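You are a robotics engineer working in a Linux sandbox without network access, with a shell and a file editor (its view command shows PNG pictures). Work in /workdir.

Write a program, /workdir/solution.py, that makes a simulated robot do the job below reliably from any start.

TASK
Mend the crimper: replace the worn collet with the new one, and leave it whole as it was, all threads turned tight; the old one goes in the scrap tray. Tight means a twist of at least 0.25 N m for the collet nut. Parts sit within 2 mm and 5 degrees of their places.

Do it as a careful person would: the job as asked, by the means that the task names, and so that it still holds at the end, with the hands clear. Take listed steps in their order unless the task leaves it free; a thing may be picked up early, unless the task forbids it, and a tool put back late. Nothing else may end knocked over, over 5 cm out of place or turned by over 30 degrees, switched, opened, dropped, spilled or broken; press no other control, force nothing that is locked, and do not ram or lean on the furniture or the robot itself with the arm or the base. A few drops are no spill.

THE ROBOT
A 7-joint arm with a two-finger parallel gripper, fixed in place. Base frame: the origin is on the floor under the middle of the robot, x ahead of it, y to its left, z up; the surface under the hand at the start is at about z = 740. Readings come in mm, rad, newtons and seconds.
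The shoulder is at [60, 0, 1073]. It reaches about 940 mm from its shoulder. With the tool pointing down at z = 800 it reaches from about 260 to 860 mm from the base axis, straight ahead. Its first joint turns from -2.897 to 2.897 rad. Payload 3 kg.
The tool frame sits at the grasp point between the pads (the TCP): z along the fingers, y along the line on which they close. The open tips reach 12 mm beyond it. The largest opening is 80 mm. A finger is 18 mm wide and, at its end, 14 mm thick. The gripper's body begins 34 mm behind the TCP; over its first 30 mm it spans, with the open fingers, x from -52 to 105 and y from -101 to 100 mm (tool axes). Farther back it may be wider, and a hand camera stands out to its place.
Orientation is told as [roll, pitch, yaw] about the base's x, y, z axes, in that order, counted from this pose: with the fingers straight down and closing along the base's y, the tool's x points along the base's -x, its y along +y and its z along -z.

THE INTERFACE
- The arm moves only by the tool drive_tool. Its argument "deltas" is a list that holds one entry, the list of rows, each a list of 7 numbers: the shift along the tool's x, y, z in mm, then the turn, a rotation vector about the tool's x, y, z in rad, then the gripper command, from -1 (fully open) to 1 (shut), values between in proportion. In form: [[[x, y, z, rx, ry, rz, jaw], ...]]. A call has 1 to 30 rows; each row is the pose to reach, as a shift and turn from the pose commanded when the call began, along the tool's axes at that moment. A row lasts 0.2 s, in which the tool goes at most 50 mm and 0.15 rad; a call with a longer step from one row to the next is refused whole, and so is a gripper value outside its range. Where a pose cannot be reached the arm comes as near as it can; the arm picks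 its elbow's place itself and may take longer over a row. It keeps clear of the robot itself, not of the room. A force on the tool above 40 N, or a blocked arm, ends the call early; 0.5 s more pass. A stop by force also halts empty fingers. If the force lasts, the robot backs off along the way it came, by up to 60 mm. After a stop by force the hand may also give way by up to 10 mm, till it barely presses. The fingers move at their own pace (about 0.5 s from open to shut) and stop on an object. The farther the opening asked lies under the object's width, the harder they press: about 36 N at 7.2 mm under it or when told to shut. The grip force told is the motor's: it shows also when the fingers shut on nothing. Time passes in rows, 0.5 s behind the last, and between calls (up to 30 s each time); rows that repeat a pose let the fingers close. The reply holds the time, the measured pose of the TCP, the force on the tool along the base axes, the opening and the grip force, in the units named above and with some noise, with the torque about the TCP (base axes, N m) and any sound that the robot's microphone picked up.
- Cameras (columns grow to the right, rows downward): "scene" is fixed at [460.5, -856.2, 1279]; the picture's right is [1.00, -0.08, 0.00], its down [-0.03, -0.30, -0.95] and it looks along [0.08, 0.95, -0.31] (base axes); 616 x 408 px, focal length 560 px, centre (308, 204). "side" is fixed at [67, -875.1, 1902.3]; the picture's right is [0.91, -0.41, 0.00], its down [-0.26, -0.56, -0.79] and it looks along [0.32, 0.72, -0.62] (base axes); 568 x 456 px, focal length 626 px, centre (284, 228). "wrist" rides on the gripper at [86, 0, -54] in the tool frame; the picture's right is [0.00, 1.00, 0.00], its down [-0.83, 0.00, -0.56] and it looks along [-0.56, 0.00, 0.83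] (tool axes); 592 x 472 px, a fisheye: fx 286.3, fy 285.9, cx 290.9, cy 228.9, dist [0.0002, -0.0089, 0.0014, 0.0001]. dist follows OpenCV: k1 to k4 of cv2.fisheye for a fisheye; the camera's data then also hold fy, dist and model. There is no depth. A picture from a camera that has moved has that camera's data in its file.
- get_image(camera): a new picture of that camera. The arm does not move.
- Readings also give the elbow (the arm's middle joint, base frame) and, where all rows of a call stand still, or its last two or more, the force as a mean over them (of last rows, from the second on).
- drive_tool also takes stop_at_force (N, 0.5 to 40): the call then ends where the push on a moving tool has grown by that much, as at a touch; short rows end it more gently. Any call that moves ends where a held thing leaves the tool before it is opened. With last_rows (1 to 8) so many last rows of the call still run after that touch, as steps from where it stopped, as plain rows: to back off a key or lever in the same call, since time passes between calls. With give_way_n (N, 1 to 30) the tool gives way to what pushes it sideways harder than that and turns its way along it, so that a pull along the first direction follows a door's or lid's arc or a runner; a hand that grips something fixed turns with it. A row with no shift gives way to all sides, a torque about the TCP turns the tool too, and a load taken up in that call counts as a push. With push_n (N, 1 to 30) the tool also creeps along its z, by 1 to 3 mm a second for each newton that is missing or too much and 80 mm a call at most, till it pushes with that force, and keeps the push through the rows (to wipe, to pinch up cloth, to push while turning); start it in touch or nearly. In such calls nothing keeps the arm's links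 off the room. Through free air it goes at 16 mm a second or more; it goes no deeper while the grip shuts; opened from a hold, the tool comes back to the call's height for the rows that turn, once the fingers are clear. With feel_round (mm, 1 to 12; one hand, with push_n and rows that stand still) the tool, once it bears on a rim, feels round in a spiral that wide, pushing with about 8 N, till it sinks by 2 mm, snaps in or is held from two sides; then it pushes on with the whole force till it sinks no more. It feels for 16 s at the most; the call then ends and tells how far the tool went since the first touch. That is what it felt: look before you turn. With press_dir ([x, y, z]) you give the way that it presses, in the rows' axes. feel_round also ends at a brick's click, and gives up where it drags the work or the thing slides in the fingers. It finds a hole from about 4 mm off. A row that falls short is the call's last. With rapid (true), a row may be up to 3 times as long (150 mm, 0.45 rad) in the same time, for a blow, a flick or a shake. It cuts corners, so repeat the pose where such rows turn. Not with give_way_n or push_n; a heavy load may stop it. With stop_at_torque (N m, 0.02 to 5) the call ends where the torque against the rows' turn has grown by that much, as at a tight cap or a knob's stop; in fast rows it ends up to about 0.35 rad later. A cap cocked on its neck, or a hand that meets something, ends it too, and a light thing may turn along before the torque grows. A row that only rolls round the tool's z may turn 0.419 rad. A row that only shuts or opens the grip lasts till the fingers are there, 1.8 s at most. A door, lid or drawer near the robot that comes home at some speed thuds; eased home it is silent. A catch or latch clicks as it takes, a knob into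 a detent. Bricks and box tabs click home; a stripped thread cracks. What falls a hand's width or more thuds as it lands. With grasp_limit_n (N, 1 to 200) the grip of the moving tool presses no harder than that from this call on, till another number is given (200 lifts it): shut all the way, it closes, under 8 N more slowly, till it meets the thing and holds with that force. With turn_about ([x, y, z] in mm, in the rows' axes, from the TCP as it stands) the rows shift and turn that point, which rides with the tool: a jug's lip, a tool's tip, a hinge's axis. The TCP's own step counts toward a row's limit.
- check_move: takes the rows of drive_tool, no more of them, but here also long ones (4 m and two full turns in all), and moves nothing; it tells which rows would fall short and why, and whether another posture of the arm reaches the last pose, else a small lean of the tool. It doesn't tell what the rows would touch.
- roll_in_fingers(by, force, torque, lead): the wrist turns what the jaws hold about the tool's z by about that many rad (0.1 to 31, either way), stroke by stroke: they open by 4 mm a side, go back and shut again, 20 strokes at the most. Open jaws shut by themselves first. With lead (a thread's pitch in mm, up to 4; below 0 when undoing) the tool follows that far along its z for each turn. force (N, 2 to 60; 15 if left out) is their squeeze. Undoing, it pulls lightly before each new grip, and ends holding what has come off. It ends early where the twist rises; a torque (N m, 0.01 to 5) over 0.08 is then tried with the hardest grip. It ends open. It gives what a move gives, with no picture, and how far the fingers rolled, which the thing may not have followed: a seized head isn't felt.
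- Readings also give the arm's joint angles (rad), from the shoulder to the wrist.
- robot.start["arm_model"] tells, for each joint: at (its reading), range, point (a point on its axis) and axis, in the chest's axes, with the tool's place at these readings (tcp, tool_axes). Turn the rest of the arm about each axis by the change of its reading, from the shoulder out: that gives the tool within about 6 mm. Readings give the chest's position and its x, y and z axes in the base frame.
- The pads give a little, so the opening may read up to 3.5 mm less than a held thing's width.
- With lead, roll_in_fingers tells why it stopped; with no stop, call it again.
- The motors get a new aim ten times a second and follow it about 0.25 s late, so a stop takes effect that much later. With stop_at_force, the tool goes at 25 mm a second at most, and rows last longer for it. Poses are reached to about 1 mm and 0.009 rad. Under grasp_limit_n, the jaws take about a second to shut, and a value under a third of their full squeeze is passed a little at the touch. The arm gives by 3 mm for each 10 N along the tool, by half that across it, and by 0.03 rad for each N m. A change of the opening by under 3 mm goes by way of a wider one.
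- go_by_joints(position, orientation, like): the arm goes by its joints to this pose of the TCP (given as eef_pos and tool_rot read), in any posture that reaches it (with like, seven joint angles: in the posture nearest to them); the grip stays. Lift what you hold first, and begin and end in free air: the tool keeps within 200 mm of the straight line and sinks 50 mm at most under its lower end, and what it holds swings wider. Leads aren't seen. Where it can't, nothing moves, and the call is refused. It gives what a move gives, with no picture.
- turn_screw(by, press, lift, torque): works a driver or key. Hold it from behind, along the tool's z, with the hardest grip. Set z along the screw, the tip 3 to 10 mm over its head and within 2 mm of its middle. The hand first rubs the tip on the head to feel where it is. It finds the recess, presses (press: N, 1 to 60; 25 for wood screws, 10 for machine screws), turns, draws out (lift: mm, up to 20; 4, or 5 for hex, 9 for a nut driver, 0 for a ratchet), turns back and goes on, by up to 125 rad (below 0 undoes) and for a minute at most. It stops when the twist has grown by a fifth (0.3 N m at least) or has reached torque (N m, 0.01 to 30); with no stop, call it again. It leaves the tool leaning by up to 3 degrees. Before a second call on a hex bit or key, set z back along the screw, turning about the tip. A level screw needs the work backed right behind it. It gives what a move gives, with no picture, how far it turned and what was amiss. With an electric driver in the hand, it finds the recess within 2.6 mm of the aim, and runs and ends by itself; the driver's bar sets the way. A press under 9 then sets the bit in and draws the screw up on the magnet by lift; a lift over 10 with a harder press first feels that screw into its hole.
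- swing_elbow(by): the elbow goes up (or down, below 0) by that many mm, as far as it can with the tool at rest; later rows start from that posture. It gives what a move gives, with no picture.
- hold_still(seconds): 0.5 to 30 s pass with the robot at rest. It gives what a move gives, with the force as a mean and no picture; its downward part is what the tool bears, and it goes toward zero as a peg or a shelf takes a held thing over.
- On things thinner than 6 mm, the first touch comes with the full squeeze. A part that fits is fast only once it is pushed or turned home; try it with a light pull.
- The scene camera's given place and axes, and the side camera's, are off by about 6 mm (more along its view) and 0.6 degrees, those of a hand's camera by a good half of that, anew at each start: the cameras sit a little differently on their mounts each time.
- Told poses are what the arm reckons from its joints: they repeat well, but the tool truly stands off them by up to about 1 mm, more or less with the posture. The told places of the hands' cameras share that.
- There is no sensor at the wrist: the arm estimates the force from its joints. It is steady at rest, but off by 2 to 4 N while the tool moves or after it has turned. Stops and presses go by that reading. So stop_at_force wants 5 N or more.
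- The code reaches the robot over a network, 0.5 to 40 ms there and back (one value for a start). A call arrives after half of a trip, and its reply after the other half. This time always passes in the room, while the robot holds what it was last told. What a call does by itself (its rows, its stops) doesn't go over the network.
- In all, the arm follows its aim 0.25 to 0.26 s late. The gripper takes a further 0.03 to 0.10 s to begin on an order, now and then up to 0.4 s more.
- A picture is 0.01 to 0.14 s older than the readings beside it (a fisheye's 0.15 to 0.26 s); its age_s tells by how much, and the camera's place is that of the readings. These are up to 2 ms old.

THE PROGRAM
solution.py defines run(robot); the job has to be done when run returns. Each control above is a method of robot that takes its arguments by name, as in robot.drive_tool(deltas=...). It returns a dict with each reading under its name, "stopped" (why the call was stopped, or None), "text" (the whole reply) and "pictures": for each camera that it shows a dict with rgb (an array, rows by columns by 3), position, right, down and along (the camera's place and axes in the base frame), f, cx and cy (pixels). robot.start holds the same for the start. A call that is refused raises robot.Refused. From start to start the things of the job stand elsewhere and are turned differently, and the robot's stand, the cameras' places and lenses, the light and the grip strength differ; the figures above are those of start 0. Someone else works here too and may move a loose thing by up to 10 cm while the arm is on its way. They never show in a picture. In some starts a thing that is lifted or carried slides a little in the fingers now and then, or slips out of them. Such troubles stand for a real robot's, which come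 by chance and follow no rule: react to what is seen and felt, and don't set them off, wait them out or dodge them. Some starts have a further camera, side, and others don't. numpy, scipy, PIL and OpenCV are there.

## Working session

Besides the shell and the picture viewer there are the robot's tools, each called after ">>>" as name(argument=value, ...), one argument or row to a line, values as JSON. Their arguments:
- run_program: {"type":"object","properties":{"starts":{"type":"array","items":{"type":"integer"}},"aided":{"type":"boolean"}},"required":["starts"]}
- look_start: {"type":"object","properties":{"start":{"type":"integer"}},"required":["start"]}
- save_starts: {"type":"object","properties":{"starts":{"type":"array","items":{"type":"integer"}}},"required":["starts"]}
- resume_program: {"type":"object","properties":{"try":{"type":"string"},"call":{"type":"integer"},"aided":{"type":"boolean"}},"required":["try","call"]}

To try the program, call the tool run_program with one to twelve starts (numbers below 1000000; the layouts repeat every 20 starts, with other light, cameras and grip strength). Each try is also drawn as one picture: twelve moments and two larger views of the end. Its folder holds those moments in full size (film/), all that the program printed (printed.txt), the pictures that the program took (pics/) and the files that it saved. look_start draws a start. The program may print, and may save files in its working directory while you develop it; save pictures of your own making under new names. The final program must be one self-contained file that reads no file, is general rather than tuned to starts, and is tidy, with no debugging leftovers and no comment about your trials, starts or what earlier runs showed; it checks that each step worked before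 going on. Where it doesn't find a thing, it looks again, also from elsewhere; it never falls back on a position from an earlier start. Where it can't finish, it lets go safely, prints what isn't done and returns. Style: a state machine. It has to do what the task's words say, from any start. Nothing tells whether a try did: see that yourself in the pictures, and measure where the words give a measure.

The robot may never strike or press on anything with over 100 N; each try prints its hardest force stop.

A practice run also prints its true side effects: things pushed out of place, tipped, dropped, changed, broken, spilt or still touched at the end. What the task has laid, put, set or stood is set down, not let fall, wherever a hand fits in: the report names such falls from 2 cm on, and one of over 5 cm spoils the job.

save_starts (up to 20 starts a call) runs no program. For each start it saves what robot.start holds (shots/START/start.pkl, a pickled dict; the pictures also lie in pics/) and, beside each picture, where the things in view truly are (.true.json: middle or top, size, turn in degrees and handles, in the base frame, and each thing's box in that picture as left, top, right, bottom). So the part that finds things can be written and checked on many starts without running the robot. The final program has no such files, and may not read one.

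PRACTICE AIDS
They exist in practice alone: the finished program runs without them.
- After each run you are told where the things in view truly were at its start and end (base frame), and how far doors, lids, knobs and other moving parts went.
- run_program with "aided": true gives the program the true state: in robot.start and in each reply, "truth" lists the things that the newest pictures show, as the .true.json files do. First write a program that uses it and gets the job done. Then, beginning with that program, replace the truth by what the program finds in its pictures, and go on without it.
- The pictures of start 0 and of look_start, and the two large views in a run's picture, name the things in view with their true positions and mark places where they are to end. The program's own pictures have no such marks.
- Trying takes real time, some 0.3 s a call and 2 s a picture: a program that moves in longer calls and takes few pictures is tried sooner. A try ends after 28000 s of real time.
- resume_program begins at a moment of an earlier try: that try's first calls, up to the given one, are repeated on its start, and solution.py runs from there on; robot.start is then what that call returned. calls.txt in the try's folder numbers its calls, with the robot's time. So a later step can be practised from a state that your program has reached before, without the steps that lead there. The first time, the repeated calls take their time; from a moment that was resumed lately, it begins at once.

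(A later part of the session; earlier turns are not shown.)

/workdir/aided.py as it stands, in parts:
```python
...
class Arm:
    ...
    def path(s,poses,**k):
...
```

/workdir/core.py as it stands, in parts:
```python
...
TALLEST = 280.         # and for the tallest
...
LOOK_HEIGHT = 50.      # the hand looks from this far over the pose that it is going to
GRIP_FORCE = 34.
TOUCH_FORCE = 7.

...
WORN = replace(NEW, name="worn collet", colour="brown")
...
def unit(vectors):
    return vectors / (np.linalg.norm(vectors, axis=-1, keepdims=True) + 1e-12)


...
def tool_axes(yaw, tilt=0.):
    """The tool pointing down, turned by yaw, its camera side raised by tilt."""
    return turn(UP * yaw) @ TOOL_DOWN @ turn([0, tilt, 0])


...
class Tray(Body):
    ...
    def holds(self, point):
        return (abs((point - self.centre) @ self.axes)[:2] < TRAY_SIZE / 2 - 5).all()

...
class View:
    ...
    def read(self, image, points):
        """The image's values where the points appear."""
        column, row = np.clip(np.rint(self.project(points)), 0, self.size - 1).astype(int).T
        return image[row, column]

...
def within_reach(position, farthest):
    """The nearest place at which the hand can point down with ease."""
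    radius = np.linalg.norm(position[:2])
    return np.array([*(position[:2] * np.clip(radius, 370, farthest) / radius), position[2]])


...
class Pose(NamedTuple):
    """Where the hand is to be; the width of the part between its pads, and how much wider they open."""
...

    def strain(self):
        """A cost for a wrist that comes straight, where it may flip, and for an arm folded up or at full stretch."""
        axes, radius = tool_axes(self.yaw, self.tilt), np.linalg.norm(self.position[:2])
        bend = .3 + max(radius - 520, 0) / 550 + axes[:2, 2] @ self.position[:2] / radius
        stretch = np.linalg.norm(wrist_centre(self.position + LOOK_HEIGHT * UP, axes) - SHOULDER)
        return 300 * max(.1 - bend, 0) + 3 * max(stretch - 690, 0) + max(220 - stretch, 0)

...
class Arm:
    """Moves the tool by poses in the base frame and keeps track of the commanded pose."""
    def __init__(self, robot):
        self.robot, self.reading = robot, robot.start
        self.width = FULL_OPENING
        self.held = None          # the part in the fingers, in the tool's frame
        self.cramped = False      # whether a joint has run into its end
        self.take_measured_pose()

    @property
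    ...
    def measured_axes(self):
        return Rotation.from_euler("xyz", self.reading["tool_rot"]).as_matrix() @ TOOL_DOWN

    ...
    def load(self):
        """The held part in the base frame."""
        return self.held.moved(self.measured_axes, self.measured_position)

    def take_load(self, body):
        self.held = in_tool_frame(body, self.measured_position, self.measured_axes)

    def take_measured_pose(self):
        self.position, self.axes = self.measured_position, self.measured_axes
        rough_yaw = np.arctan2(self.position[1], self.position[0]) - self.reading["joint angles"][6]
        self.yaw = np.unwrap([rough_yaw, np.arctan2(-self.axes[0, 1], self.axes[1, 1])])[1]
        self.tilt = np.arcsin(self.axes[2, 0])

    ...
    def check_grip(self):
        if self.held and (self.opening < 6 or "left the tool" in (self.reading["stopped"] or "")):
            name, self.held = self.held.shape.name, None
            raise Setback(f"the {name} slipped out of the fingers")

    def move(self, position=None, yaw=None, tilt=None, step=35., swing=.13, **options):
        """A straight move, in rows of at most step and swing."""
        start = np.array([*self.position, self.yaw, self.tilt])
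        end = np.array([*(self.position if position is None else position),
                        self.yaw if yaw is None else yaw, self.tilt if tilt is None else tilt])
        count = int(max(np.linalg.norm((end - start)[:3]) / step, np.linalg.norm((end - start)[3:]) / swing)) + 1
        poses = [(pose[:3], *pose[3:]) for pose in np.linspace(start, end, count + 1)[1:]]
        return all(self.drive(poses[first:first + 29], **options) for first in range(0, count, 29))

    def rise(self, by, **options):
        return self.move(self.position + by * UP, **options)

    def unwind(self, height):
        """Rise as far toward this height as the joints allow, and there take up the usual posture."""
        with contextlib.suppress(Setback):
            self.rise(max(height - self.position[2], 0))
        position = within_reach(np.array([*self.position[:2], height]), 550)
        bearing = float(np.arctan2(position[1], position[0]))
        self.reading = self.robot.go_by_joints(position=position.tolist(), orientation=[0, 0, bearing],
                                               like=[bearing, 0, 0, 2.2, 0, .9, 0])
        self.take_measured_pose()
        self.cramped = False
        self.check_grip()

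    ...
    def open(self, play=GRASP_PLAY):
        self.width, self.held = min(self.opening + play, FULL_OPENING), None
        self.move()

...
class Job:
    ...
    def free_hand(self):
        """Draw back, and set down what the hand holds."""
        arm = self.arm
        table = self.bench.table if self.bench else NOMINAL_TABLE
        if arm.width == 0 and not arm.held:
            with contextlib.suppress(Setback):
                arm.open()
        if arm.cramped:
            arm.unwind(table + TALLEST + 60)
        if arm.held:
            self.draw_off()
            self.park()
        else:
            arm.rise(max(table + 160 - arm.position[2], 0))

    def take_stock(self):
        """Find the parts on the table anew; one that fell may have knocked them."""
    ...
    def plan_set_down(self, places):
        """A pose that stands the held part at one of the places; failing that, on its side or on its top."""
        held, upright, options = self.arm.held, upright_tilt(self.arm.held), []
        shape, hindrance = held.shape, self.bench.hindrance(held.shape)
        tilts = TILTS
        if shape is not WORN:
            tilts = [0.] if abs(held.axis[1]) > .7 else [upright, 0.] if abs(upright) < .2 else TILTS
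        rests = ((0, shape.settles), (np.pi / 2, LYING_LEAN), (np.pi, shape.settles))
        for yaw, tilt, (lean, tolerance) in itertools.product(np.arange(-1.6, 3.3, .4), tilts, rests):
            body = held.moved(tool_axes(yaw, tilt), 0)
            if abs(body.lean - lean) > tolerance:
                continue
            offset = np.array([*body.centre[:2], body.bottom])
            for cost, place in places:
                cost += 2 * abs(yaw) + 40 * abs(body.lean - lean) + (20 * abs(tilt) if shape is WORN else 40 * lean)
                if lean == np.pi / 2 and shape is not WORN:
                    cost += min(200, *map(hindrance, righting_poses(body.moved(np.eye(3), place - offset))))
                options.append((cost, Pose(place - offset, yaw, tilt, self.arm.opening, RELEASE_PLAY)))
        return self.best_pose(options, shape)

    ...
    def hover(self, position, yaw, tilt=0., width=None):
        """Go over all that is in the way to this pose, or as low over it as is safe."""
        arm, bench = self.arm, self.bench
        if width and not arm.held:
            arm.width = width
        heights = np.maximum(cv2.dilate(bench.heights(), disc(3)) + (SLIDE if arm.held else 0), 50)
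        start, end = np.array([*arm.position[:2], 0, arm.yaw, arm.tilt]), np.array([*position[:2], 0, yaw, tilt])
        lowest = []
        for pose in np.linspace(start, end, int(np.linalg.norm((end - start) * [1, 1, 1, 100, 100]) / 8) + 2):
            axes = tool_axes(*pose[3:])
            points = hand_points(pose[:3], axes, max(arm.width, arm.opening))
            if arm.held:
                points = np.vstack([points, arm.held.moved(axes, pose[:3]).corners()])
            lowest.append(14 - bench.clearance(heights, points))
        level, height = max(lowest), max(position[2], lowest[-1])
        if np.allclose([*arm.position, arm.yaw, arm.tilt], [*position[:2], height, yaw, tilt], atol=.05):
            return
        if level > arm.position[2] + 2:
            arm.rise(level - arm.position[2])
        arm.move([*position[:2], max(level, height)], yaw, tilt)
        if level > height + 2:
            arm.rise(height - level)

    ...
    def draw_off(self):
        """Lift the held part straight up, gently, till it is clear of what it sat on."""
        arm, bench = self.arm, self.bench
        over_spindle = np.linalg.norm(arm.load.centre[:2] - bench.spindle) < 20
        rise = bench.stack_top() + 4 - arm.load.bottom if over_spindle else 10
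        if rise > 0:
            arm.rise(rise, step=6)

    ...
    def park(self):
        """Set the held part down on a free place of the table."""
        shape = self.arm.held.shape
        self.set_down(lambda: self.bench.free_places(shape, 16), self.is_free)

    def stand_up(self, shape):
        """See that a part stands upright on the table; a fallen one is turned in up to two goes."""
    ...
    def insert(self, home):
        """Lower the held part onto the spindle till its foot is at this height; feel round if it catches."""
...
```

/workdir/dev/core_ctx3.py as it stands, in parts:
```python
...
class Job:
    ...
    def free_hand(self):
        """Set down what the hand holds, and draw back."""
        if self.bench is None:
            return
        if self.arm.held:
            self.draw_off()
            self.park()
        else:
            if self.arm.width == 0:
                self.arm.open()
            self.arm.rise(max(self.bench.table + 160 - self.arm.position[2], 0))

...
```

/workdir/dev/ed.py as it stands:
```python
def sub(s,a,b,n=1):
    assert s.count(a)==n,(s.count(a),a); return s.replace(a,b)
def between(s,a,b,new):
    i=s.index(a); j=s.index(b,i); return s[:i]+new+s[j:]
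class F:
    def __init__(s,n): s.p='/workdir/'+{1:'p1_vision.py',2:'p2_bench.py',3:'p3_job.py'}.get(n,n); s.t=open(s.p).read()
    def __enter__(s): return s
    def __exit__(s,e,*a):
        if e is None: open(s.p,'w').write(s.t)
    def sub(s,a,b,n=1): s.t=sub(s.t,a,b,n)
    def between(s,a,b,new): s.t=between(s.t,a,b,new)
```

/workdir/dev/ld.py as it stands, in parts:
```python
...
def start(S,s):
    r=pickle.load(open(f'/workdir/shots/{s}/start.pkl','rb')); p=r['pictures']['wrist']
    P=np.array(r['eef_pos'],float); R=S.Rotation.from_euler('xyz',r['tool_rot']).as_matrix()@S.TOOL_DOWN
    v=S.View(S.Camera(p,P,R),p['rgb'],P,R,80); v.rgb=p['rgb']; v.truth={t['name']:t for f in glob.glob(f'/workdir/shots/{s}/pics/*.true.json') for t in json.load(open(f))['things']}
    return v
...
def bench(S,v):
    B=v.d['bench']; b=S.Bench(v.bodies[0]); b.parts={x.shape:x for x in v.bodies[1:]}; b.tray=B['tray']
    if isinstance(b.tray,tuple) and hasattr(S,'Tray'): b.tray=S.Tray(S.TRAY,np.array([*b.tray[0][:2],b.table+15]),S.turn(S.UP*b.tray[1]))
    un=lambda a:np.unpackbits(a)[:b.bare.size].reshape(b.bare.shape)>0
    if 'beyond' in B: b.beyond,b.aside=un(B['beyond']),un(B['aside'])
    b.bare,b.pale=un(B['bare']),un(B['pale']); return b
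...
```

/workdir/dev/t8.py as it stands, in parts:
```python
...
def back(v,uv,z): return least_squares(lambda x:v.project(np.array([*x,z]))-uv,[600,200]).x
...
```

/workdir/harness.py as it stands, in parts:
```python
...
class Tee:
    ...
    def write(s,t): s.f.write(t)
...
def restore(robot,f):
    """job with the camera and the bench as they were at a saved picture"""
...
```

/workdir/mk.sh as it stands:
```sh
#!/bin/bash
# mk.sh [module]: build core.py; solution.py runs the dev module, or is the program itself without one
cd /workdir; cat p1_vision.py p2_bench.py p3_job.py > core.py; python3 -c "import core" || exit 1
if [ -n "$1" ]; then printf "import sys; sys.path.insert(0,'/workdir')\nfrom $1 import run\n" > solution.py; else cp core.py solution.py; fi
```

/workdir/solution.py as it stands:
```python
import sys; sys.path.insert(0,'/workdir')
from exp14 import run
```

View /workdir/dev/m.png

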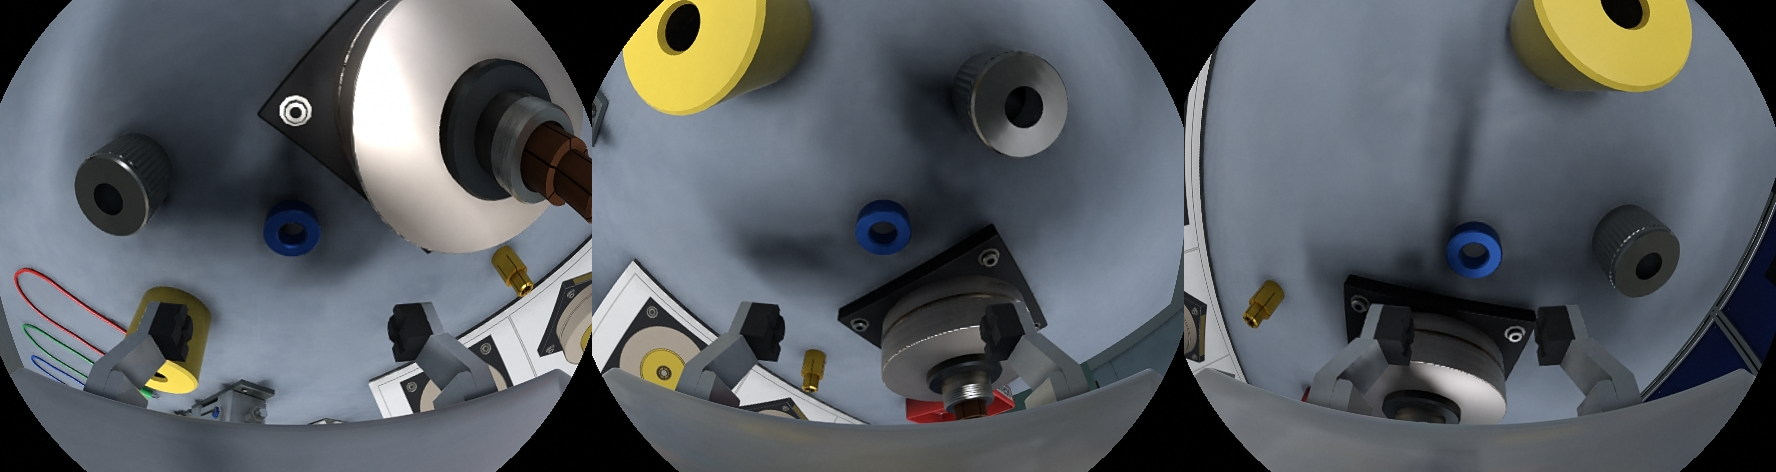

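```bash
cd /workdir; tail -4 runs/059_start1/calls.txt; cat > probe.py <<'E'
import sys; sys.path.insert(0,'/workdir')
import numpy as np, core as S
def run(robot):
    arm=S.Arm(robot); arm.width=0.
    def show(tag): r=arm.reading; print(tag,r['eef_pos'],r['tool_rot'],r['joint angles'],r['opening'],r['time_s'])
    show('at')
    def go(p,yaw=None,like=True):
        b=float(np.arctan2(p[1],p[0])); kw=dict(like=[b,0,0,2.2,0,.9,0]) if like else {}
        try: arm.reading=robot.go_by_joints(position=[float(x) for x in p],orientation=[0,0,b if yaw is None else yaw],**kw); show(f'ok {p} {yaw} {like}'); return True
        except robot.Refused as e: print('refused',p,yaw,like,e)
    u=S.unit(arm.position[:2])
    if go([*(u*550),1080]): return
    arm.move(tilt=arm.tilt-.3); show('tilted back')
    try: arm.rise(1080-arm.position[2])
    except S.Setback as e: print(e)
    show('risen')
    for r,h in ((550,1080),(450,1080),(550,1180),(450,1180)):
        if go([*(u*r),h]): return
E
./mk.sh probe
```

```text
266 394.8 s check_move
267 395.9 s drive_tool
268 397.4 s drive_tool
269 398.1 s drive_tool
```

```bash
cd /workdir; python - <<'E'
s=open('probe.py').read()
s=s.replace("    if go([*(u*550),1080]): return\n","    for r,h in ((550,1080),(450,1080),(450,1180),(550,1180),(400,980),(650,980)):\n        if go([*(u*r),h]): return\n")
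open('probe.py','w').write(s)
E
```

```text
(no output)
```

>>> resume_program(
  try="059_start1",
  call=269,
  aided=true,
)

```text
start 1: the program ran to its end; ended at 402 s after 12 calls; force stops 0; side effects: ch ring is still touched; picture: runs/060_start1/film.png
truly, at the start (base frame, mm): new collet middle [549.0, 162.0, 759.0], turned -130.0 degrees; collet nut middle [510.0, 270.0, 824.0], turned -90.0 degrees; finger guard middle [510.0, 270.0, 819.0], turned -90.0 degrees; worn collet middle [510.0, 270.0, 820.0], turned -90.0 degrees; scrap top [580.0, 425.0, 744.0], turned -90.0 degrees
truly, at the end (base frame, mm): new collet middle [549.0, 162.0, 759.0], turned -130.0 degrees; thrust ring middle [516.0, 264.0, 1046.0], turned -89.0 degrees; collet nut middle [635.0, 171.0, 756.0], turned -131.0 degrees; finger guard middle [489.0, 90.0, 769.0], turned -44.0 degrees; worn collet middle [510.0, 270.0, 820.0], turned -90.0 degrees; scrap top [580.0, 425.0, 744.0], turned -90.0 degrees; scrap tray middle [580.0, 425.0, 755.0], turned -90.0 degrees; leaflet middle [806.0, 194.0, 873.0], turned -90.0 degrees; red plug middle [509.0, -18.0, 746.0], turned -90.0 degrees
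at [516.6, 265.4, 890.7] [0.005, -0.305, -0.009] [0.674, 0.497, -0.045, 1.838, 2.852, -0.576, -2.272] 28.6 398.1
refused [np.float64(489.21608970415446), np.float64(251.33168836136775), 1080] None True it found no way there; nothing moved
refused [np.float64(400.26770975794454), np.float64(205.63501775020998), 1080] None True it found no way there; nothing moved
refused [np.float64(400.26770975794454), np.float64(205.63501775020998), 1180] None True it found no way there; nothing moved
refused [np.float64(489.21608970415446), np.float64(251.33168836136775), 1180] None True it found no way there; nothing moved
refused [np.float64(355.7935197848396), np.float64(182.7866824446311), 980] None True it found no way there; nothing moved
refused [np.float64(578.1644696503644), np.float64(297.02835897252555), 980] None True it found no way there; nothing moved
tilted back [516.1, 265.0, 891.1] [0.003, -0.611, -0.01] [1.37, 0.492, -0.611, 2.128, 2.374, -0.265, -1.545] 28.6 399.5
a pose was out of reach
risen [514.5, 263.7, 1047.0] [0.009, -0.618, -0.004] [1.614, 0.265, -0.99, 1.95, 2.85, -0.571, -2.236] 28.6 401.5
refused [np.float64(489.21608970415446), np.float64(251.33168836136775), 1080] None True it found no way there; nothing moved
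refused [np.float64(400.26770975794454), np.float64(205.63501775020998), 1080] None True it found no way there; nothing moved
refused [np.float64(489.21608970415446), np.float64(251.33168836136775), 1180] None True it found no way there; nothing moved
refused [np.float64(400.26770975794454), np.float64(205.63501775020998), 1180] None True it found no way there; nothing moved
```

```bash
cd /workdir; cat > dev/bend.py <<'E'
import sys; sys.path.insert(0,'/workdir')
import glob,pickle,numpy as np, core as S
from scipy.spatial.transform import Rotation
rows=[]
for f in glob.glob('runs/0[45]*/x_*.pkl'):
    if not any(k in f for k in('confirm','set_down')): continue
    l=pickle.load(open(f,'rb'))['last']; p=np.array(l['eef_pos']); A=Rotation.from_euler('xyz',l['tool_rot']).as_matrix()@S.TOOL_DOWN; j=l['joint angles']
    r=np.linalg.norm(p[:2]); out=A[:2,2]@p[:2]/r
    rows.append((r,p[2],out,A[0,2]*-p[1]/r+A[1,2]*p[0]/r,*j))
R=np.array(rows); np.save('dev/bend.npy',R); print(len(R))
np.set_printoptions(precision=2,suppress=True,linewidth=160)
for lo,hi in((-.9,-.5),(-.5,-.25),(-.25,-.05),(-.05,.05),(.05,.25),(.25,.5),(.5,.9)):
    for r0,r1 in((300,480),(480,600),(600,900)):
        m=(R[:,2]>lo)&(R[:,2]<=hi)&(R[:,0]>r0)&(R[:,0]<=r1)
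        if m.sum(): print((lo,hi),(r0,r1),m.sum(),'j6*cos j5',np.percentile(R[m,9]*np.cos(R[m,8]),[0,50,100]),'flipped',(abs(R[m,8])>1.6).sum(),'j6',np.percentile(R[m,9],[0,50,100]))
print(S.Pose(np.array([474,270,806.]),0,-.6,30).strain(),S.tool_axes(0,-.6)[:,2])
E
python dev/bend.py; python - <<'E'
import pickle,glob
d=pickle.load(open(sorted(glob.glob('/workdir/shots/*/start.pkl'))[0],'rb'))
for j in d['arm_model']['joints'] if 'joints' in d['arm_model'] else []: print(j)
E
```

```text
1481
(-0.9, -0.5) (600, 900) 6 j6*cos j5 [1.38 1.57 1.68] flipped 0 j6 [1.41 1.58 1.68]
(-0.5, -0.25) (480, 600) 4 j6*cos j5 [0.74 0.78 0.84] flipped 0 j6 [0.79 0.96 1.03]
(-0.5, -0.25) (600, 900) 10 j6*cos j5 [1.01 1.48 1.49] flipped 0 j6 [1.24 1.49 1.55]
(-0.25, -0.05) (300, 480) 9 j6*cos j5 [0.28 0.47 0.87] flipped 0 j6 [0.28 0.49 1.18]
(-0.25, -0.05) (480, 600) 18 j6*cos j5 [0.48 0.67 1.01] flipped 0 j6 [0.49 0.68 1.43]
(-0.25, -0.05) (600, 900) 36 j6*cos j5 [0.63 0.84 1.33] flipped 0 j6 [0.69 0.94 1.46]
(-0.05, 0.05) (300, 480) 145 j6*cos j5 [0.   0.26 0.63] flipped 0 j6 [0.13 0.27 1.31]
(-0.05, 0.05) (480, 600) 552 j6*cos j5 [0.01 0.43 0.64] flipped 0 j6 [0.28 0.45 1.46]
(-0.05, 0.05) (600, 900) 555 j6*cos j5 [0.45 0.68 1.  ] flipped 0 j6 [0.5  0.73 1.36]
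(0.05, 0.25) (300, 480) 19 j6*cos j5 [-0.03  0.15  0.21] flipped 0 j6 [-0.04  0.15  0.45]
(0.05, 0.25) (480, 600) 37 j6*cos j5 [0.02 0.16 0.59] flipped 0 j6 [0.02 0.24 1.31]
(0.05, 0.25) (600, 900) 33 j6*cos j5 [0.18 0.35 0.81] flipped 0 j6 [0.19 0.38 0.85]
(0.25, 0.5) (300, 480) 5 j6*cos j5 [-0.38 -0.2  -0.11] flipped 0 j6 [-0.48 -0.21 -0.2 ]
(0.25, 0.5) (480, 600) 22 j6*cos j5 [-0.24 -0.03  0.16] flipped 6 j6 [-0.29 -0.06  0.34]
(0.25, 0.5) (600, 900) 22 j6*cos j5 [-0.15  0.15  0.49] flipped 0 j6 [-0.17  0.26  1.2 ]
(0.5, 0.9) (300, 480) 1 j6*cos j5 [-0.18 -0.18 -0.18] flipped 0 j6 [-0.21 -0.21 -0.21]
(0.5, 0.9) (480, 600) 4 j6*cos j5 [-0.43 -0.35 -0.25] flipped 4 j6 [0.37 0.52 0.98]
(0.5, 0.9) (600, 900) 3 j6*cos j5 [-0.3  -0.17 -0.  ] flipped 0 j6 [-0.32 -0.21 -0.  ]
0 [ 0.56  0.   -0.83]
```

```bash
cd /workdir; python - <<'E'
import numpy as np
R=np.load('dev/bend.npy'); y=R[:,9]*np.cos(R[:,8]); m=(abs(R[:,3])<.3)&(y<.9)
for X in (np.c_[np.ones(len(R)),R[:,0]-500,R[:,2]],np.c_[np.ones(len(R)),R[:,0]-500,R[:,2],R[:,1]-810]):
    c=np.linalg.lstsq(X[m],y[m],rcond=None)[0]; print(c,1/c[1],np.std((X@c-y)[m]))
np.set_printoptions(precision=2,suppress=True,linewidth=160)
print(R[abs(R[:,8])>1.6])
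E
cat > probe.py <<'E'
import sys; sys.path.insert(0,'/workdir')
import numpy as np, core as S
def run(robot):
    arm=S.Arm(robot); arm.width=0.
    def show(tag): r=arm.reading; print(tag,r['eef_pos'],r['tool_rot'],r['joint angles'],r['opening'],r['time_s'])
    show('at'); p=S.within_reach(np.array([*arm.position[:2],1080]),550); b=float(np.arctan2(p[1],p[0]))
    for lean in (0,.3,.6,.9):
        try: arm.reading=robot.go_by_joints(position=p.tolist(),orientation=[0,-lean,b],like=[b,0,0,2.2,0,.9,0]); show(f'ok {lean}'); break
        except robot.Refused as e: print('refused',lean,e)
    arm.take_measured_pose(); print(arm.yaw,arm.tilt); arm.move(tilt=0.); show('level'); arm.move([450,200,900],0,0); show('down')
E
```

```text
[ 0.36362514  0.00178368 -1.47842859] 560.6383266291048 0.06643584739825299
[ 0.33031152  0.00154766 -1.4351036   0.00172206] 646.1371692274904 0.042482740927205415
[[488.72 829.3    0.34   0.39   0.31   0.2    0.28   2.58   1.67   0.32  -2.38]
 [487.97 829.3    0.34   0.39   0.31   0.2    0.27   2.58   1.67   0.32  -2.38]
 [504.46 814.3    0.64  -0.02  -1.4    0.43   0.85   2.52  -2.83   0.37  -0.67]
 [504.46 814.3    0.64  -0.02  -1.4    0.43   0.85   2.52  -2.83   0.37  -0.67]
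 [498.99 830.9    0.57  -0.54  -0.78   0.34   0.93   2.65  -2.02   0.98  -0.48]
 [547.24 829.1    0.6   -0.51   0.67   0.31  -0.13   2.47  -1.95   0.68  -0.42]
 [493.57 814.3    0.33  -0.09  -1.73  -0.5    2.33   2.53   1.76   0.13  -1.03]
 [493.11 815.1    0.33  -0.09  -1.97  -0.41   2.55   2.52   1.76   0.02  -1.1 ]
 [543.73 855.9    0.49  -0.28   1.6    0.59  -0.81   2.18   2.73  -0.17  -1.8 ]
 [543.78 855.9    0.49  -0.28   1.6    0.59  -0.81   2.18   2.74  -0.18  -1.8 ]]
```

>>> resume_program(
  try="059_start1",
  call=269,
  aided=true,
)

```text
start 1: the program crashed; ended at 399 s after 5 calls; force stops 0; side effects: ch ring is still touched; picture: runs/061_start1/film.png
truly, at the start (base frame, mm): new collet middle [549.0, 162.0, 759.0], turned -130.0 degrees; collet nut middle [510.0, 270.0, 824.0], turned -90.0 degrees; finger guard middle [510.0, 270.0, 819.0], turned -90.0 degrees; worn collet middle [510.0, 270.0, 820.0], turned -90.0 degrees; scrap top [580.0, 425.0, 744.0], turned -90.0 degrees
truly, at the end (base frame, mm): new collet middle [549.0, 162.0, 759.0], turned -130.0 degrees; thrust ring middle [516.0, 264.0, 888.0], turned -94.0 degrees; collet nut middle [635.0, 171.0, 756.0], turned -131.0 degrees; finger guard middle [489.0, 90.0, 769.0], turned -44.0 degrees; worn collet middle [510.0, 270.0, 820.0], turned -90.0 degrees; scrap top [580.0, 425.0, 744.0], turned -90.0 degrees; scrap tray middle [580.0, 425.0, 755.0], turned -90.0 degrees; leaflet middle [806.0, 194.0, 873.0], turned -90.0 degrees; red plug middle [509.0, -18.0, 746.0], turned -90.0 degrees; red air hose middle [393.0, -60.0, 743.0]; red plug middle [509.0, -102.0, 746.0], turned -90.0 degrees; green plug middle [509.0, -158.0, 746.0],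 turned -90.0 degrees
at [516.6, 265.4, 890.7] [0.005, -0.305, -0.009] [0.674, 0.497, -0.045, 1.838, 2.852, -0.576, -2.272] 28.6 398.1
refused 0 it found no way there; nothing moved
refused 0.3 it found no way there; nothing moved
refused 0.6 it found no way there; nothing moved
refused 0.9 it found no way there; nothing moved
-0.007498522739941063 -0.305
Traceback (most recent call last):
  File "/workdir/probe.py", line 10, in run
    arm.take_measured_pose(); print(arm.yaw,arm.tilt); arm.move(tilt=0.); show('level'); arm.move([450,200,900],0,0); show('down')
                                                       ~~~~~~~~^^^^^^^^^
  File "/workdir/core.py", line 909, in move
    return all(self.drive(poses[first:first + 29], **options) for first in range(0, count, 29))
  File "/workdir/core.py", line 909, in <genexpr>
    return all(self.drive(poses[first:first + 29], **options) for first in range(0, count, 29))
               ~~~~~~~~~~^^^^^^^^^^^^^^^^^^^^^^^^^^^^^^^^^^^^
  File "/workdir/core.py", line 892, in drive
    raise Setback("a pose was out of reach")
core.Setback: a pose was out of reach
```

```bash
cd /workdir; cat > probe.py <<'E'
import sys; sys.path.insert(0,'/workdir')
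import numpy as np, core as S
def run(robot):
    arm=S.Arm(robot); arm.width=0.
    def show(tag): r=arm.reading; print(tag,r['eef_pos'],r['tool_rot'],r['joint angles'],r['opening'],r['time_s'])
    def go(tag,**kw):
        try: arm.reading=robot.go_by_joints(**kw); arm.take_measured_pose(); show('OK '+tag); return True
        except robot.Refused as e: print('no',tag,end='; ')
    def tries():
        p=S.within_reach(np.array([*arm.position[:2],1080]),550); b=float(np.arctan2(p[1],p[0])); r=arm.reading; j=r['joint angles']
        usual=[b,0,0,2.2,0,.9,0]; s=np.sign(j[4]); mirror=[*j[:4],j[4]-s*np.pi,-j[5],j[6]-np.sign(j[6])*np.pi]
        return (go('usual',position=p.tolist(),orientation=[0,0,b],like=usual) or go('usual lean',position=p.tolist(),orientation=[0,-.6,b],like=usual)
           or go('same pose usual',position=r['eef_pos'],orientation=r['tool_rot'],like=usual) or go('same pose mirror',position=r['eef_pos'],orientation=r['tool_rot'],like=mirror)
           or go('higher mirror',position=(arm.position+60*S.UP).tolist(),orientation=r['tool_rot'],like=mirror) or go('no like',position=p.tolist(),orientation=[0,0,b]))
    show('at')
    if tries(): return
    arm.move(tilt=arm.tilt-.3); show('\ntilted back')
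    if tries(): return
    arm.rise(70); show('\nrisen')
    tries()
E
```

```text
(no output)
```

>>> resume_program(
  try="059_start1",
  call=269,
  aided=true,
)

```text
start 1: the program ran to its end; ended at 401 s after 20 calls; force stops 0; side effects: ch ring is still touched; picture: runs/062_start1/film.png
truly, at the start (base frame, mm): new collet middle [549.0, 162.0, 759.0], turned -130.0 degrees; collet nut middle [510.0, 270.0, 824.0], turned -90.0 degrees; finger guard middle [510.0, 270.0, 819.0], turned -90.0 degrees; worn collet middle [510.0, 270.0, 820.0], turned -90.0 degrees; scrap top [580.0, 425.0, 744.0], turned -90.0 degrees
truly, at the end (base frame, mm): new collet middle [549.0, 162.0, 759.0], turned -130.0 degrees; thrust ring middle [517.0, 265.0, 960.0], turned -90.0 degrees; collet nut middle [635.0, 171.0, 756.0], turned -131.0 degrees; finger guard middle [489.0, 90.0, 769.0], turned -44.0 degrees; worn collet middle [510.0, 270.0, 820.0], turned -90.0 degrees; scrap top [580.0, 425.0, 744.0], turned -90.0 degrees; scrap tray middle [580.0, 425.0, 755.0], turned -90.0 degrees; leaflet middle [806.0, 194.0, 873.0], turned -90.0 degrees; red plug middle [509.0, -18.0, 746.0], turned -90.0 degrees; red air hose middle [393.0, -60.0, 743.0]; red plug middle [509.0, -102.0, 746.0], turned -90.0 degrees
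at [516.6, 265.4, 890.7] [0.005, -0.305, -0.009] [0.674, 0.497, -0.045, 1.838, 2.852, -0.576, -2.272] 28.6 398.1
no usual; no usual lean; no same pose usual; no same pose mirror; no higher mirror; no no like; 
tilted back [515.8, 264.6, 891.3] [0.002, -0.61, -0.003] [1.374, 0.489, -0.611, 2.135, 2.347, -0.262, -1.522] 28.6 399.5
no usual; no usual lean; no same pose usual; no same pose mirror; no higher mirror; no no like; 
risen [515.5, 264.7, 961.3] [0.002, -0.61, -0.003] [1.182, 0.302, -0.419, 2.093, 2.368, -0.449, -1.679] 28.6 401.0
no usual; no usual lean; no same pose usual; no same pose mirror; no higher mirror; no no like;
```

```bash
cd /workdir; grep -H go_by_joints runs/*/calls.txt | cut -c6-70 | head -20; for r in $(grep -l go_by_joints runs/*/calls.txt); do d=$(dirname $r); [ -f $d/log.txt ] && { echo $d; grep -B2 -A3 SHORT $d/log.txt | cut -c1-200 | head -9; }; done | head -40
```

```text
031_start6/calls.txt:256 351.0 s go_by_joints
040_start3/calls.txt:849 1554.0 s go_by_joints
048_start11/calls.txt:169 277.1 s go_by_joints
048_start11/calls.txt:183 294.9 s go_by_joints
049_start8/calls.txt:286 427.7 s go_by_joints
052_start32/calls.txt:480 730.1 s go_by_joints
runs/040_start3
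    TOUCH empty [873.64 -30.81 790.4 ] 762.2528619305522
Setback (take off the collet nut): the fingers met something on their way down
    SHORT [868.7, -31.4, 1027.4] [-0.028, -0.192, 1.054] [-2.854, -1.344, 1.578, 0.606, 1.618, 1.688, -1.354] n: row 9 (row 9: joint 1 at its end (1 is at the shoulder); short by 1.0 mm and 0.052 rad)
Setback (take off the collet nut): a pose was out of reach
Not done: take off the collet nut; take off the thrust ring; put the worn collet in the scrap tray; fit the new collet; fit the thrust ring; screw the collet nut on and tighten it; fit the finger guar
    SHORT [866.4, -30.7, 1036.3] [-0.028, -0.192, 1.054] [-2.845, -1.33, 1.574, 0.618, 1.613, 1.698, -1.356] n: row 1 (row 1: joint 1 at its end (1 is at the shoulder); short by 18.0 mm and 0.017 rad)
runs/048_start11
Setback (take off the collet nut): the collet nut slipped out of the fingers
  #22 candidates [('0.61', [350.0, 82.0, 761.0]), ('0.61', [351.0, 82.0, 761.0]), ('0.36', [598.0, -70.0, 760.0])]
    SHORT [357.1, 83.7, 828.4] [0.002, 0.269, -3.093] [-0.661, 0.15, 1.25, 3.028, 1.023, -0.325, -3.655] n: row 3 (row 3: joint 4, 7 at its end (1 is at the shoulder); short by 3.0 mm and 0.087 rad)
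Setback (take off the collet nut): a pose was out of reach
    SHORT [358.8, 85.5, 838.7] [0.003, 0.269, -3.093] [-1.014, 0.054, 1.632, 3.026, 1.072, -0.227, -3.66] n: row 1 (row 1: joint 4, 7 at its end (1 is at the shoulder); short by 22.0 mm and 0.0 rad)
  #25 locate collet nut [349.96  82.03 761.78] lean 1.57 0.69 err [-0.04  0.03 -0.22] true tilt 90
    SHORT [345.7, 82.4, 820.2] [-0.007, 0.827, 3.095] [0.279, -0.044, 0.108, 3.035, -2.651, 0.691, -0.084] n: row 25 (row 25: joint 4 at its end (1 is at the shoulder); short by 1.0 mm and 0.105 rad)
Setback (take off the collet nut): a pose was out of reach
    SHORT [345.8, 82.6, 820.2] [-0.007, 0.827, 3.095] [0.279, -0.044, 0.11, 3.035, -2.649, 0.691, -0.084] n: row 1 (row 1: joint 4 at its end (1 is at the shoulder); short by 32.0 mm and 0.0 rad)
runs/049_start8
  #44 candidates [('0.35', [577.0, 53.0, 808.0]), ('0.32', [576.0, 54.0, 807.0]), ('0.32', [576.0, 54.0, 807.0])]
  #46 candidates [('0.55', [486.0, -178.0, 749.0]), ('0.42', [484.0, -177.0, 750.0]), ('0.41', [487.0, -177.0, 750.0])]
    SHORT [474.0, -173.4, 898.7] [0.003, 0.686, 2.772] [-0.627, 0.136, 0.225, 2.894, 0.01, -0.572, -3.196] n: row 4 (row 4: joint 6 at its end (1 is at the shoulder); short by 23.0 mm and 0.017 rad)
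Setback (fit the new collet): a pose was out of reach
  #49 locate finger guard [593.66  32.   768.98] lean 0.00 0.82 err [-0.34  0.   -0.02] true tilt 0
  #50 locate collet nut [430.72  29.22 756.48] lean 0.00 0.78 err [-0.28  0.22  0.48] true tilt 0
```

```bash
cd /workdir; python - <<'E'
s=open('probe.py').read()
s=s[:s.index("    show('at')")]+"""    show('at'); arm.open(); show('opened'); tries()
"""
open('probe.py','w').write(s)
E
```

```text
(no output)
```

>>> resume_program(
  try="059_start1",
  call=269,
  aided=true,
)

```text
start 1: the program ran to its end; ended at 404 s after 2 calls; force stops 0; side effects: none; picture: runs/063_start1/film.png
truly, at the start (base frame, mm): new collet middle [549.0, 162.0, 759.0], turned -130.0 degrees; collet nut middle [510.0, 270.0, 824.0], turned -90.0 degrees; finger guard middle [510.0, 270.0, 819.0], turned -90.0 degrees; worn collet middle [510.0, 270.0, 820.0], turned -90.0 degrees; scrap top [580.0, 425.0, 744.0], turned -90.0 degrees
truly, at the end (base frame, mm): new collet middle [549.0, 162.0, 759.0], turned -131.0 degrees; thrust ring middle [580.0, 177.0, 755.0], turned 3.0 degrees; collet nut middle [635.0, 171.0, 756.0], turned -131.0 degrees; finger guard middle [489.0, 90.0, 769.0], turned -44.0 degrees; worn collet middle [510.0, 270.0, 820.0], turned -90.0 degrees; scrap top [580.0, 425.0, 744.0], turned -90.0 degrees; scrap tray middle [580.0, 425.0, 755.0], turned -90.0 degrees; leaflet middle [806.0, 194.0, 873.0], turned -90.0 degrees; red plug middle [509.0, -18.0, 746.0], turned -90.0 degrees
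at [516.6, 265.4, 890.7] [0.005, -0.305, -0.009] [0.674, 0.497, -0.045, 1.838, 2.852, -0.576, -2.272] 28.6 398.1
opened [515.6, 264.5, 891.0] [0.005, -0.305, -0.009] [0.675, 0.494, -0.045, 1.841, 2.852, -0.574, -2.271] 46.6 399.0
OK usual [489.5, 251.3, 1079.5] [-0.003, -0.002, 0.475] [0.482, -0.155, 0.047, 2.225, 0.005, 1.068, 0.052] 46.6 403.5
```

```bash
cd /workdir; python - <<'E'
import sys; sys.path.insert(0,'dev')
from ed import *
for n in (1,2,3):
    if 'def strain' in F(n).t:
        with F(n) as f:
            f.sub("bend = .3 + max(radius - 520, 0) / 550 + axes[:2, 2] @ self.position[:2] / radius","bend = (radius - 300) / 560 - 1.45 * axes[:2, 2] @ self.position[:2] / radius")
with F(3) as f:
    f.sub('''        """Draw back, and set down what the hand holds."""''','''        """Set down what the hand holds, and draw back."""''')
    f.sub('''        if arm.cramped:
            arm.unwind(table + TALLEST + 60)
        if arm.held:
            self.draw_off()
            self.park()
        else:
''','''        if arm.held:
            self.draw_off()
            self.park()
        if arm.cramped:
            arm.unwind(table + TALLEST + 60)
        else:
''')
    f.sub('''        """Rise as far toward this height as the joints allow, and there take up the usual posture."""''','''        """With an empty hand, rise as far toward this height as the joints allow and take up the usual posture."""''')
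    f.sub('''        self.cramped = False
        self.check_grip()
''','''        self.cramped = False
''')
    f.sub("        arm.move([*position[:2], max(level, height)], yaw, tilt)\n","        arm.move([*position[:2], max(level, height)], yaw, tilt, CARRY_STEP if arm.held else STEP)\n")
    f.sub("def move(self, position=None, yaw=None, tilt=None, step=35., swing","def move(self, position=None, yaw=None, tilt=None, step=STEP, swing")
with F(1) as f:
    f.sub('''GRIP_FORCE = 34.
''','''STEP = 35.             # the hand's way in one row
CARRY_STEP = 12.       # parts are carried gently, so that one that falls isn't flung across the table
GRIP_FORCE = 34.
''')
E
cat > probe.py <<'E'
import sys; sys.path.insert(0,'/workdir')
import glob, numpy as np, core as S, harness as H
def run(robot):
    job,spy=H.restore(robot,glob.glob('/workdir/runs/059_start1/x_041_*.pkl')[0]); arm=job.arm
    ring=job.bench.parts.pop(S.RING); ring.centre=arm.measured_position+arm.measured_axes@[-.4,0,1.8]
    ring.axes=arm.measured_axes@S.tool_axes(0,-.6).T@ring.axes; arm.take_load(ring); arm.width=0.; arm.cramped=True
    for k in range(6):
        try: job.free_hand(); print('freed',arm.reading['joint angles']); break
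        except (S.Setback,robot.Refused) as e: print('sb',e)
    if not arm.held: job.stand_up(S.RING)
E
./mk.sh probe
```

```text
Traceback (most recent call last):
  File "<stdin>", line 22, in <module>
  File "/workdir/dev/ed.py", line 10, in sub
    def sub(s,a,b,n=1): s.t=sub(s.t,a,b,n)
                            ~~~^^^^^^^^^^^
  File "/workdir/dev/ed.py", line 2, in sub
    assert s.count(a)==n,(s.count(a),a); return s.replace(a,b)
           ^^^^^^^^^^^^^
AssertionError: (0, '        """Rise as far toward this height as the joints allow, and there take up the usual posture."""')
```

>>> resume_program(
  try="059_start1",
  call=268,
  aided=true,
)

```text
start 1: the program ran to its end; ended at 402 s after 13 calls; force stops 0; side effects: ch ring is still touched; picture: runs/064_start1/film.png
truly, at the start (base frame, mm): new collet middle [549.0, 162.0, 759.0], turned -130.0 degrees; collet nut middle [510.0, 270.0, 824.0], turned -90.0 degrees; finger guard middle [510.0, 270.0, 819.0], turned -90.0 degrees; worn collet middle [510.0, 270.0, 820.0], turned -90.0 degrees; scrap top [580.0, 425.0, 744.0], turned -90.0 degrees
truly, at the end (base frame, mm): new collet middle [549.0, 162.0, 759.0], turned -130.0 degrees; thrust ring middle [512.0, 260.0, 925.0], turned -93.0 degrees; collet nut middle [635.0, 171.0, 756.0], turned -131.0 degrees; finger guard middle [489.0, 90.0, 769.0], turned -44.0 degrees; worn collet middle [510.0, 270.0, 820.0], turned -90.0 degrees; scrap top [580.0, 425.0, 744.0], turned -90.0 degrees; scrap tray middle [580.0, 425.0, 755.0], turned -90.0 degrees; leaflet middle [806.0, 194.0, 873.0], turned -90.0 degrees; red plug middle [509.0, -18.0, 746.0], turned -90.0 degrees; red air hose middle [393.0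, -60.0, 743.0]; red plug middle [509.0, -102.0, 746.0], turned -90.0 degrees
    SHORT [515.8, 264.8, 891.0] [0.005, -0.306, -0.009] [0.675, 0.496, -0.045, 1.84, 2.852, -0.576, -2.271] n: row 1 (row 1: joint 5, 6 at its end (1 is at the shoulder); short by 24.0 mm and 0.017 rad)
sb it found no way there; nothing moved
    SHORT [514.8, 263.8, 899.7] [0.013, -0.313, -0.01] [0.67, 0.471, -0.04, 1.854, 2.85, -0.578, -2.271] n: row 1 (row 1: joint 5, 6 at its end (1 is at the shoulder); short by 23.0 mm and 0.017 rad)
sb it found no way there; nothing moved
    SHORT [513.5, 262.6, 908.1] [0.014, -0.328, -0.002] [0.675, 0.445, -0.042, 1.871, 2.836, -0.574, -2.265] n: row 1 (row 1: joint 5, 6 at its end (1 is at the shoulder); short by 22.0 mm and 0.017 rad)
sb it found no way there; nothing moved
    SHORT [513.5, 262.6, 913.1] [0.021, -0.333, -0.004] [0.674, 0.431, -0.04, 1.878, 2.834, -0.572, -2.264] n: row 1 (row 1: joint 5, 6 at its end (1 is at the shoulder); short by 30.0 mm and 0.017 rad)
sb it found no way there; nothing moved
    SHORT [512.5, 261.7, 917.4] [0.014, -0.34, -0.002] [0.684, 0.421, -0.047, 1.885, 2.822, -0.578, -2.251] n: row 1 (row 1: joint 5, 6 at its end (1 is at the shoulder); short by 29.0 mm and 0.017 rad)
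sb it found no way there; nothing moved
    SHORT [511.6, 260.0, 926.1] [0.023, -0.351, -0.005] [0.735, 0.396, -0.115, 1.895, 2.873, -0.571, -2.299] n: row 1 (row 1: joint 5, 6 at its end (1 is at the shoulder); short by 24.0 mm and 0.017 rad)
sb it found no way there; nothing moved
```

```bash
cd /workdir; python - <<'E'
import sys; sys.path.insert(0,'dev')
from ed import *
def anywhere(a,b):
    n,=[n for n in (1,2,3) if a in F(n).t]
    with F(n) as f: f.sub(a,b)
anywhere('''        """Draw back, and set down what the hand holds."""''','''        """Set down what the hand holds, and draw back."""''')
anywhere('''        if arm.cramped:
            arm.unwind(table + TALLEST + 60)
        if arm.held:
            self.draw_off()
            self.park()
        else:
''','''        if arm.held:
            self.draw_off()
            self.park()
        if arm.cramped:
            arm.unwind(table + TALLEST + 60)
        else:
''')
anywhere('''        """Rise as far toward this height as the joints allow, and there take up the usual posture."""''','''        """With an empty hand, rise as far toward this height as the joints allow and take up the usual posture."""''')
anywhere('''        self.cramped = False
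        self.check_grip()
''','''        self.cramped = False
''')
anywhere("        arm.move([*position[:2], max(level, height)], yaw, tilt)\n","        arm.move([*position[:2], max(level, height)], yaw, tilt, CARRY_STEP if arm.held else STEP)\n")
anywhere("def move(self, position=None, yaw=None, tilt=None, step=35., swing","def move(self, position=None, yaw=None, tilt=None, step=STEP, swing")
anywhere('''GRIP_FORCE = 34.
''','''STEP = 35.             # the hand's way in one row
CARRY_STEP = 12.       # parts are carried gently, so that one that falls isn't flung across the table
GRIP_FORCE = 34.
''')
E
./mk.sh probe; diff core.py dev/final_a.py | grep '^<' | cut -c1-130
```

```text
< STEP = 35.             # the hand's way in one row
< CARRY_STEP = 12.       # parts are carried gently, so that one that falls isn't flung across the table
<     bore: float = 0.      # radius of the opening in its foot
<               "yellow", seat=50, hold=42, settles=.55, bore=26)
<             "grey", seat=67.7, hold=21, settles=.6, bore=16.5)
<              "blue", seat=85, hold=14.5, settles=.8, bore=7.9, reversible=True)
<             "yellow", seat=61, hold=28, settles=.4, bore=4.1)
<         bend = (radius - 300) / 560 - 1.45 * axes[:2, 2] @ self.position[:2] / radius
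<     rim = body.centre + body.shape.bore * UP      # any lower, a pad would sink into the bore
<         yield cost, Pose(rim + aside * tool_axes(yaw)[:, 0], yaw, tilt, body.shape.height, 14)
<     def move(self, position=None, yaw=None, tilt=None, step=STEP, swing=.13, **options):
<         """With an empty hand, rise as far toward this height as the joints allow and take up the usual posture."""
<         """Set down what the hand holds, and draw back."""
<         if arm.cramped:
<             arm.unwind(table + TALLEST + 60)
<         arm.move([*position[:2], max(level, height)], yaw, tilt, CARRY_STEP if arm.held else STEP)
<         arm, width = self.arm, self.arm.width
<         arm.close()
<         if not span - 4 < arm.opening < span + 1:
<             arm.open(width - arm.opening)
```

>>> resume_program(
  try="059_start1",
  call=268,
  aided=true,
)

```text
start 1: the program ran to its end; ended at 435 s after 247 calls; force stops 0; side effects: ch ring is still touched; picture: runs/065_start1/film.png
truly, at the start (base frame, mm): new collet middle [549.0, 162.0, 759.0], turned -130.0 degrees; collet nut middle [510.0, 270.0, 824.0], turned -90.0 degrees; finger guard middle [510.0, 270.0, 819.0], turned -90.0 degrees; worn collet middle [510.0, 270.0, 820.0], turned -90.0 degrees; scrap top [580.0, 425.0, 744.0], turned -90.0 degrees
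truly, at the end (base frame, mm): new collet middle [549.0, 162.0, 759.0], turned -130.0 degrees; thrust ring middle [518.0, 266.0, 880.0], turned -94.0 degrees; collet nut middle [635.0, 171.0, 756.0], turned -131.0 degrees; finger guard middle [489.0, 90.0, 769.0], turned -44.0 degrees; worn collet middle [510.0, 270.0, 820.0], turned -90.0 degrees; scrap top [580.0, 425.0, 744.0], turned -90.0 degrees; scrap tray middle [580.0, 425.0, 755.0], turned -90.0 degrees; leaflet middle [806.0, 194.0, 873.0], turned -90.0 degrees; red plug middle [509.0, -18.0, 746.0], turned -90.0 degrees; red air hose middle [393.0, -60.0, 743.0]; red plug middle [509.0, -102.0, 746.0], turned -90.0 degrees; green plug middle [509.0, -158.0, 746.0], turned -90.0 degrees
sb no pose of the hand suits the thrust ring
sb no pose of the hand suits the thrust ring
sb no pose of the hand suits the thrust ring
sb no pose of the hand suits the thrust ring
sb no pose of the hand suits the thrust ring
sb no pose of the hand suits the thrust ring
```

```bash
cd /workdir; python - <<'E'
import sys; sys.path.insert(0,'dev')
from ed import *
with F(3) as f:
    f.sub('''                if lean == np.pi / 2 and shape is not WORN:
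''','''                if self.arm.cramped:
                    cost += 400 * (abs(yaw - self.arm.yaw) + abs(tilt - self.arm.tilt))
                elif lean == np.pi / 2 and shape is not WORN:
''')
E
./mk.sh probe
```

```text
(no output)
```

>>> resume_program(
  try="059_start1",
  call=268,
  aided=true,
)

```text
start 1: the program ran to its end; ended at 406 s after 8 calls; force stops 0; side effects: ch ring is still touched; picture: runs/066_start1/film.png
truly, at the start (base frame, mm): new collet middle [549.0, 162.0, 759.0], turned -130.0 degrees; collet nut middle [510.0, 270.0, 824.0], turned -90.0 degrees; finger guard middle [510.0, 270.0, 819.0], turned -90.0 degrees; worn collet middle [510.0, 270.0, 820.0], turned -90.0 degrees; scrap top [580.0, 425.0, 744.0], turned -90.0 degrees
truly, at the end (base frame, mm): new collet middle [549.0, 162.0, 759.0], turned -130.0 degrees; thrust ring middle [430.0, 340.0, 898.0], turned -93.0 degrees; collet nut middle [635.0, 171.0, 756.0], turned -131.0 degrees; finger guard middle [489.0, 90.0, 769.0], turned -44.0 degrees; worn collet middle [510.0, 270.0, 820.0], turned -90.0 degrees; scrap top [580.0, 425.0, 744.0], turned -90.0 degrees; scrap tray middle [580.0, 425.0, 755.0], turned -90.0 degrees; red plug middle [509.0, -18.0, 746.0], turned -90.0 degrees; leaflet middle [806.0, 194.0, 873.0], turned -90.0 degrees; red air hose middle [393.0, -60.0, 743.0]
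    SHORT [430.5, 344.7, 880.3] [0.009, -0.309, -0.002] [1.03, 0.496, -0.164, 1.895, 2.848, -0.572, -2.016] n: row 11 (row 11: joint 5, 6 at its end (1 is at the shoulder); short by 12.0 mm and 0.017 rad
sb a pose was out of reach
    SHORT [430.9, 343.2, 884.1] [0.007, -0.307, -0.004] [1.025, 0.487, -0.161, 1.901, 2.848, -0.578, -2.019] n: row 2 (row 2: joint 5, 6 at its end (1 is at the shoulder); short by 6.0 mm and 0.017 rad)
sb a pose was out of reach
    SHORT [429.6, 342.4, 887.8] [0.007, -0.321, 0.007] [1.038, 0.473, -0.169, 1.915, 2.831, -0.572, -2.007] n: row 2 (row 2: joint 5, 6 at its end (1 is at the shoulder); short by 6.0 mm and 0.017 rad)
sb a pose was out of reach
    SHORT [429.6, 341.6, 892.2] [0.007, -0.321, 0.007] [1.035, 0.463, -0.166, 1.916, 2.829, -0.579, -2.009] n: row 2 (row 2: joint 5, 6 at its end (1 is at the shoulder); short by 6.0 mm and 0.017 rad)
sb a pose was out of reach
    SHORT [428.8, 340.4, 895.6] [0.007, -0.333, 0.007] [1.087, 0.454, -0.222, 1.927, 2.85, -0.572, -2.023] n: row 2 (row 2: joint 5, 6 at its end (1 is at the shoulder); short by 6.0 mm and 0.017 rad)
sb a pose was out of reach
    SHORT [428.8, 339.6, 899.4] [0.007, -0.333, 0.007] [1.084, 0.447, -0.22, 1.929, 2.848, -0.578, -2.025] n: row 2 (row 2: joint 5, 6 at its end (1 is at the shoulder); short by 6.0 mm and 0.017 rad)
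sb a pose was out of reach
```

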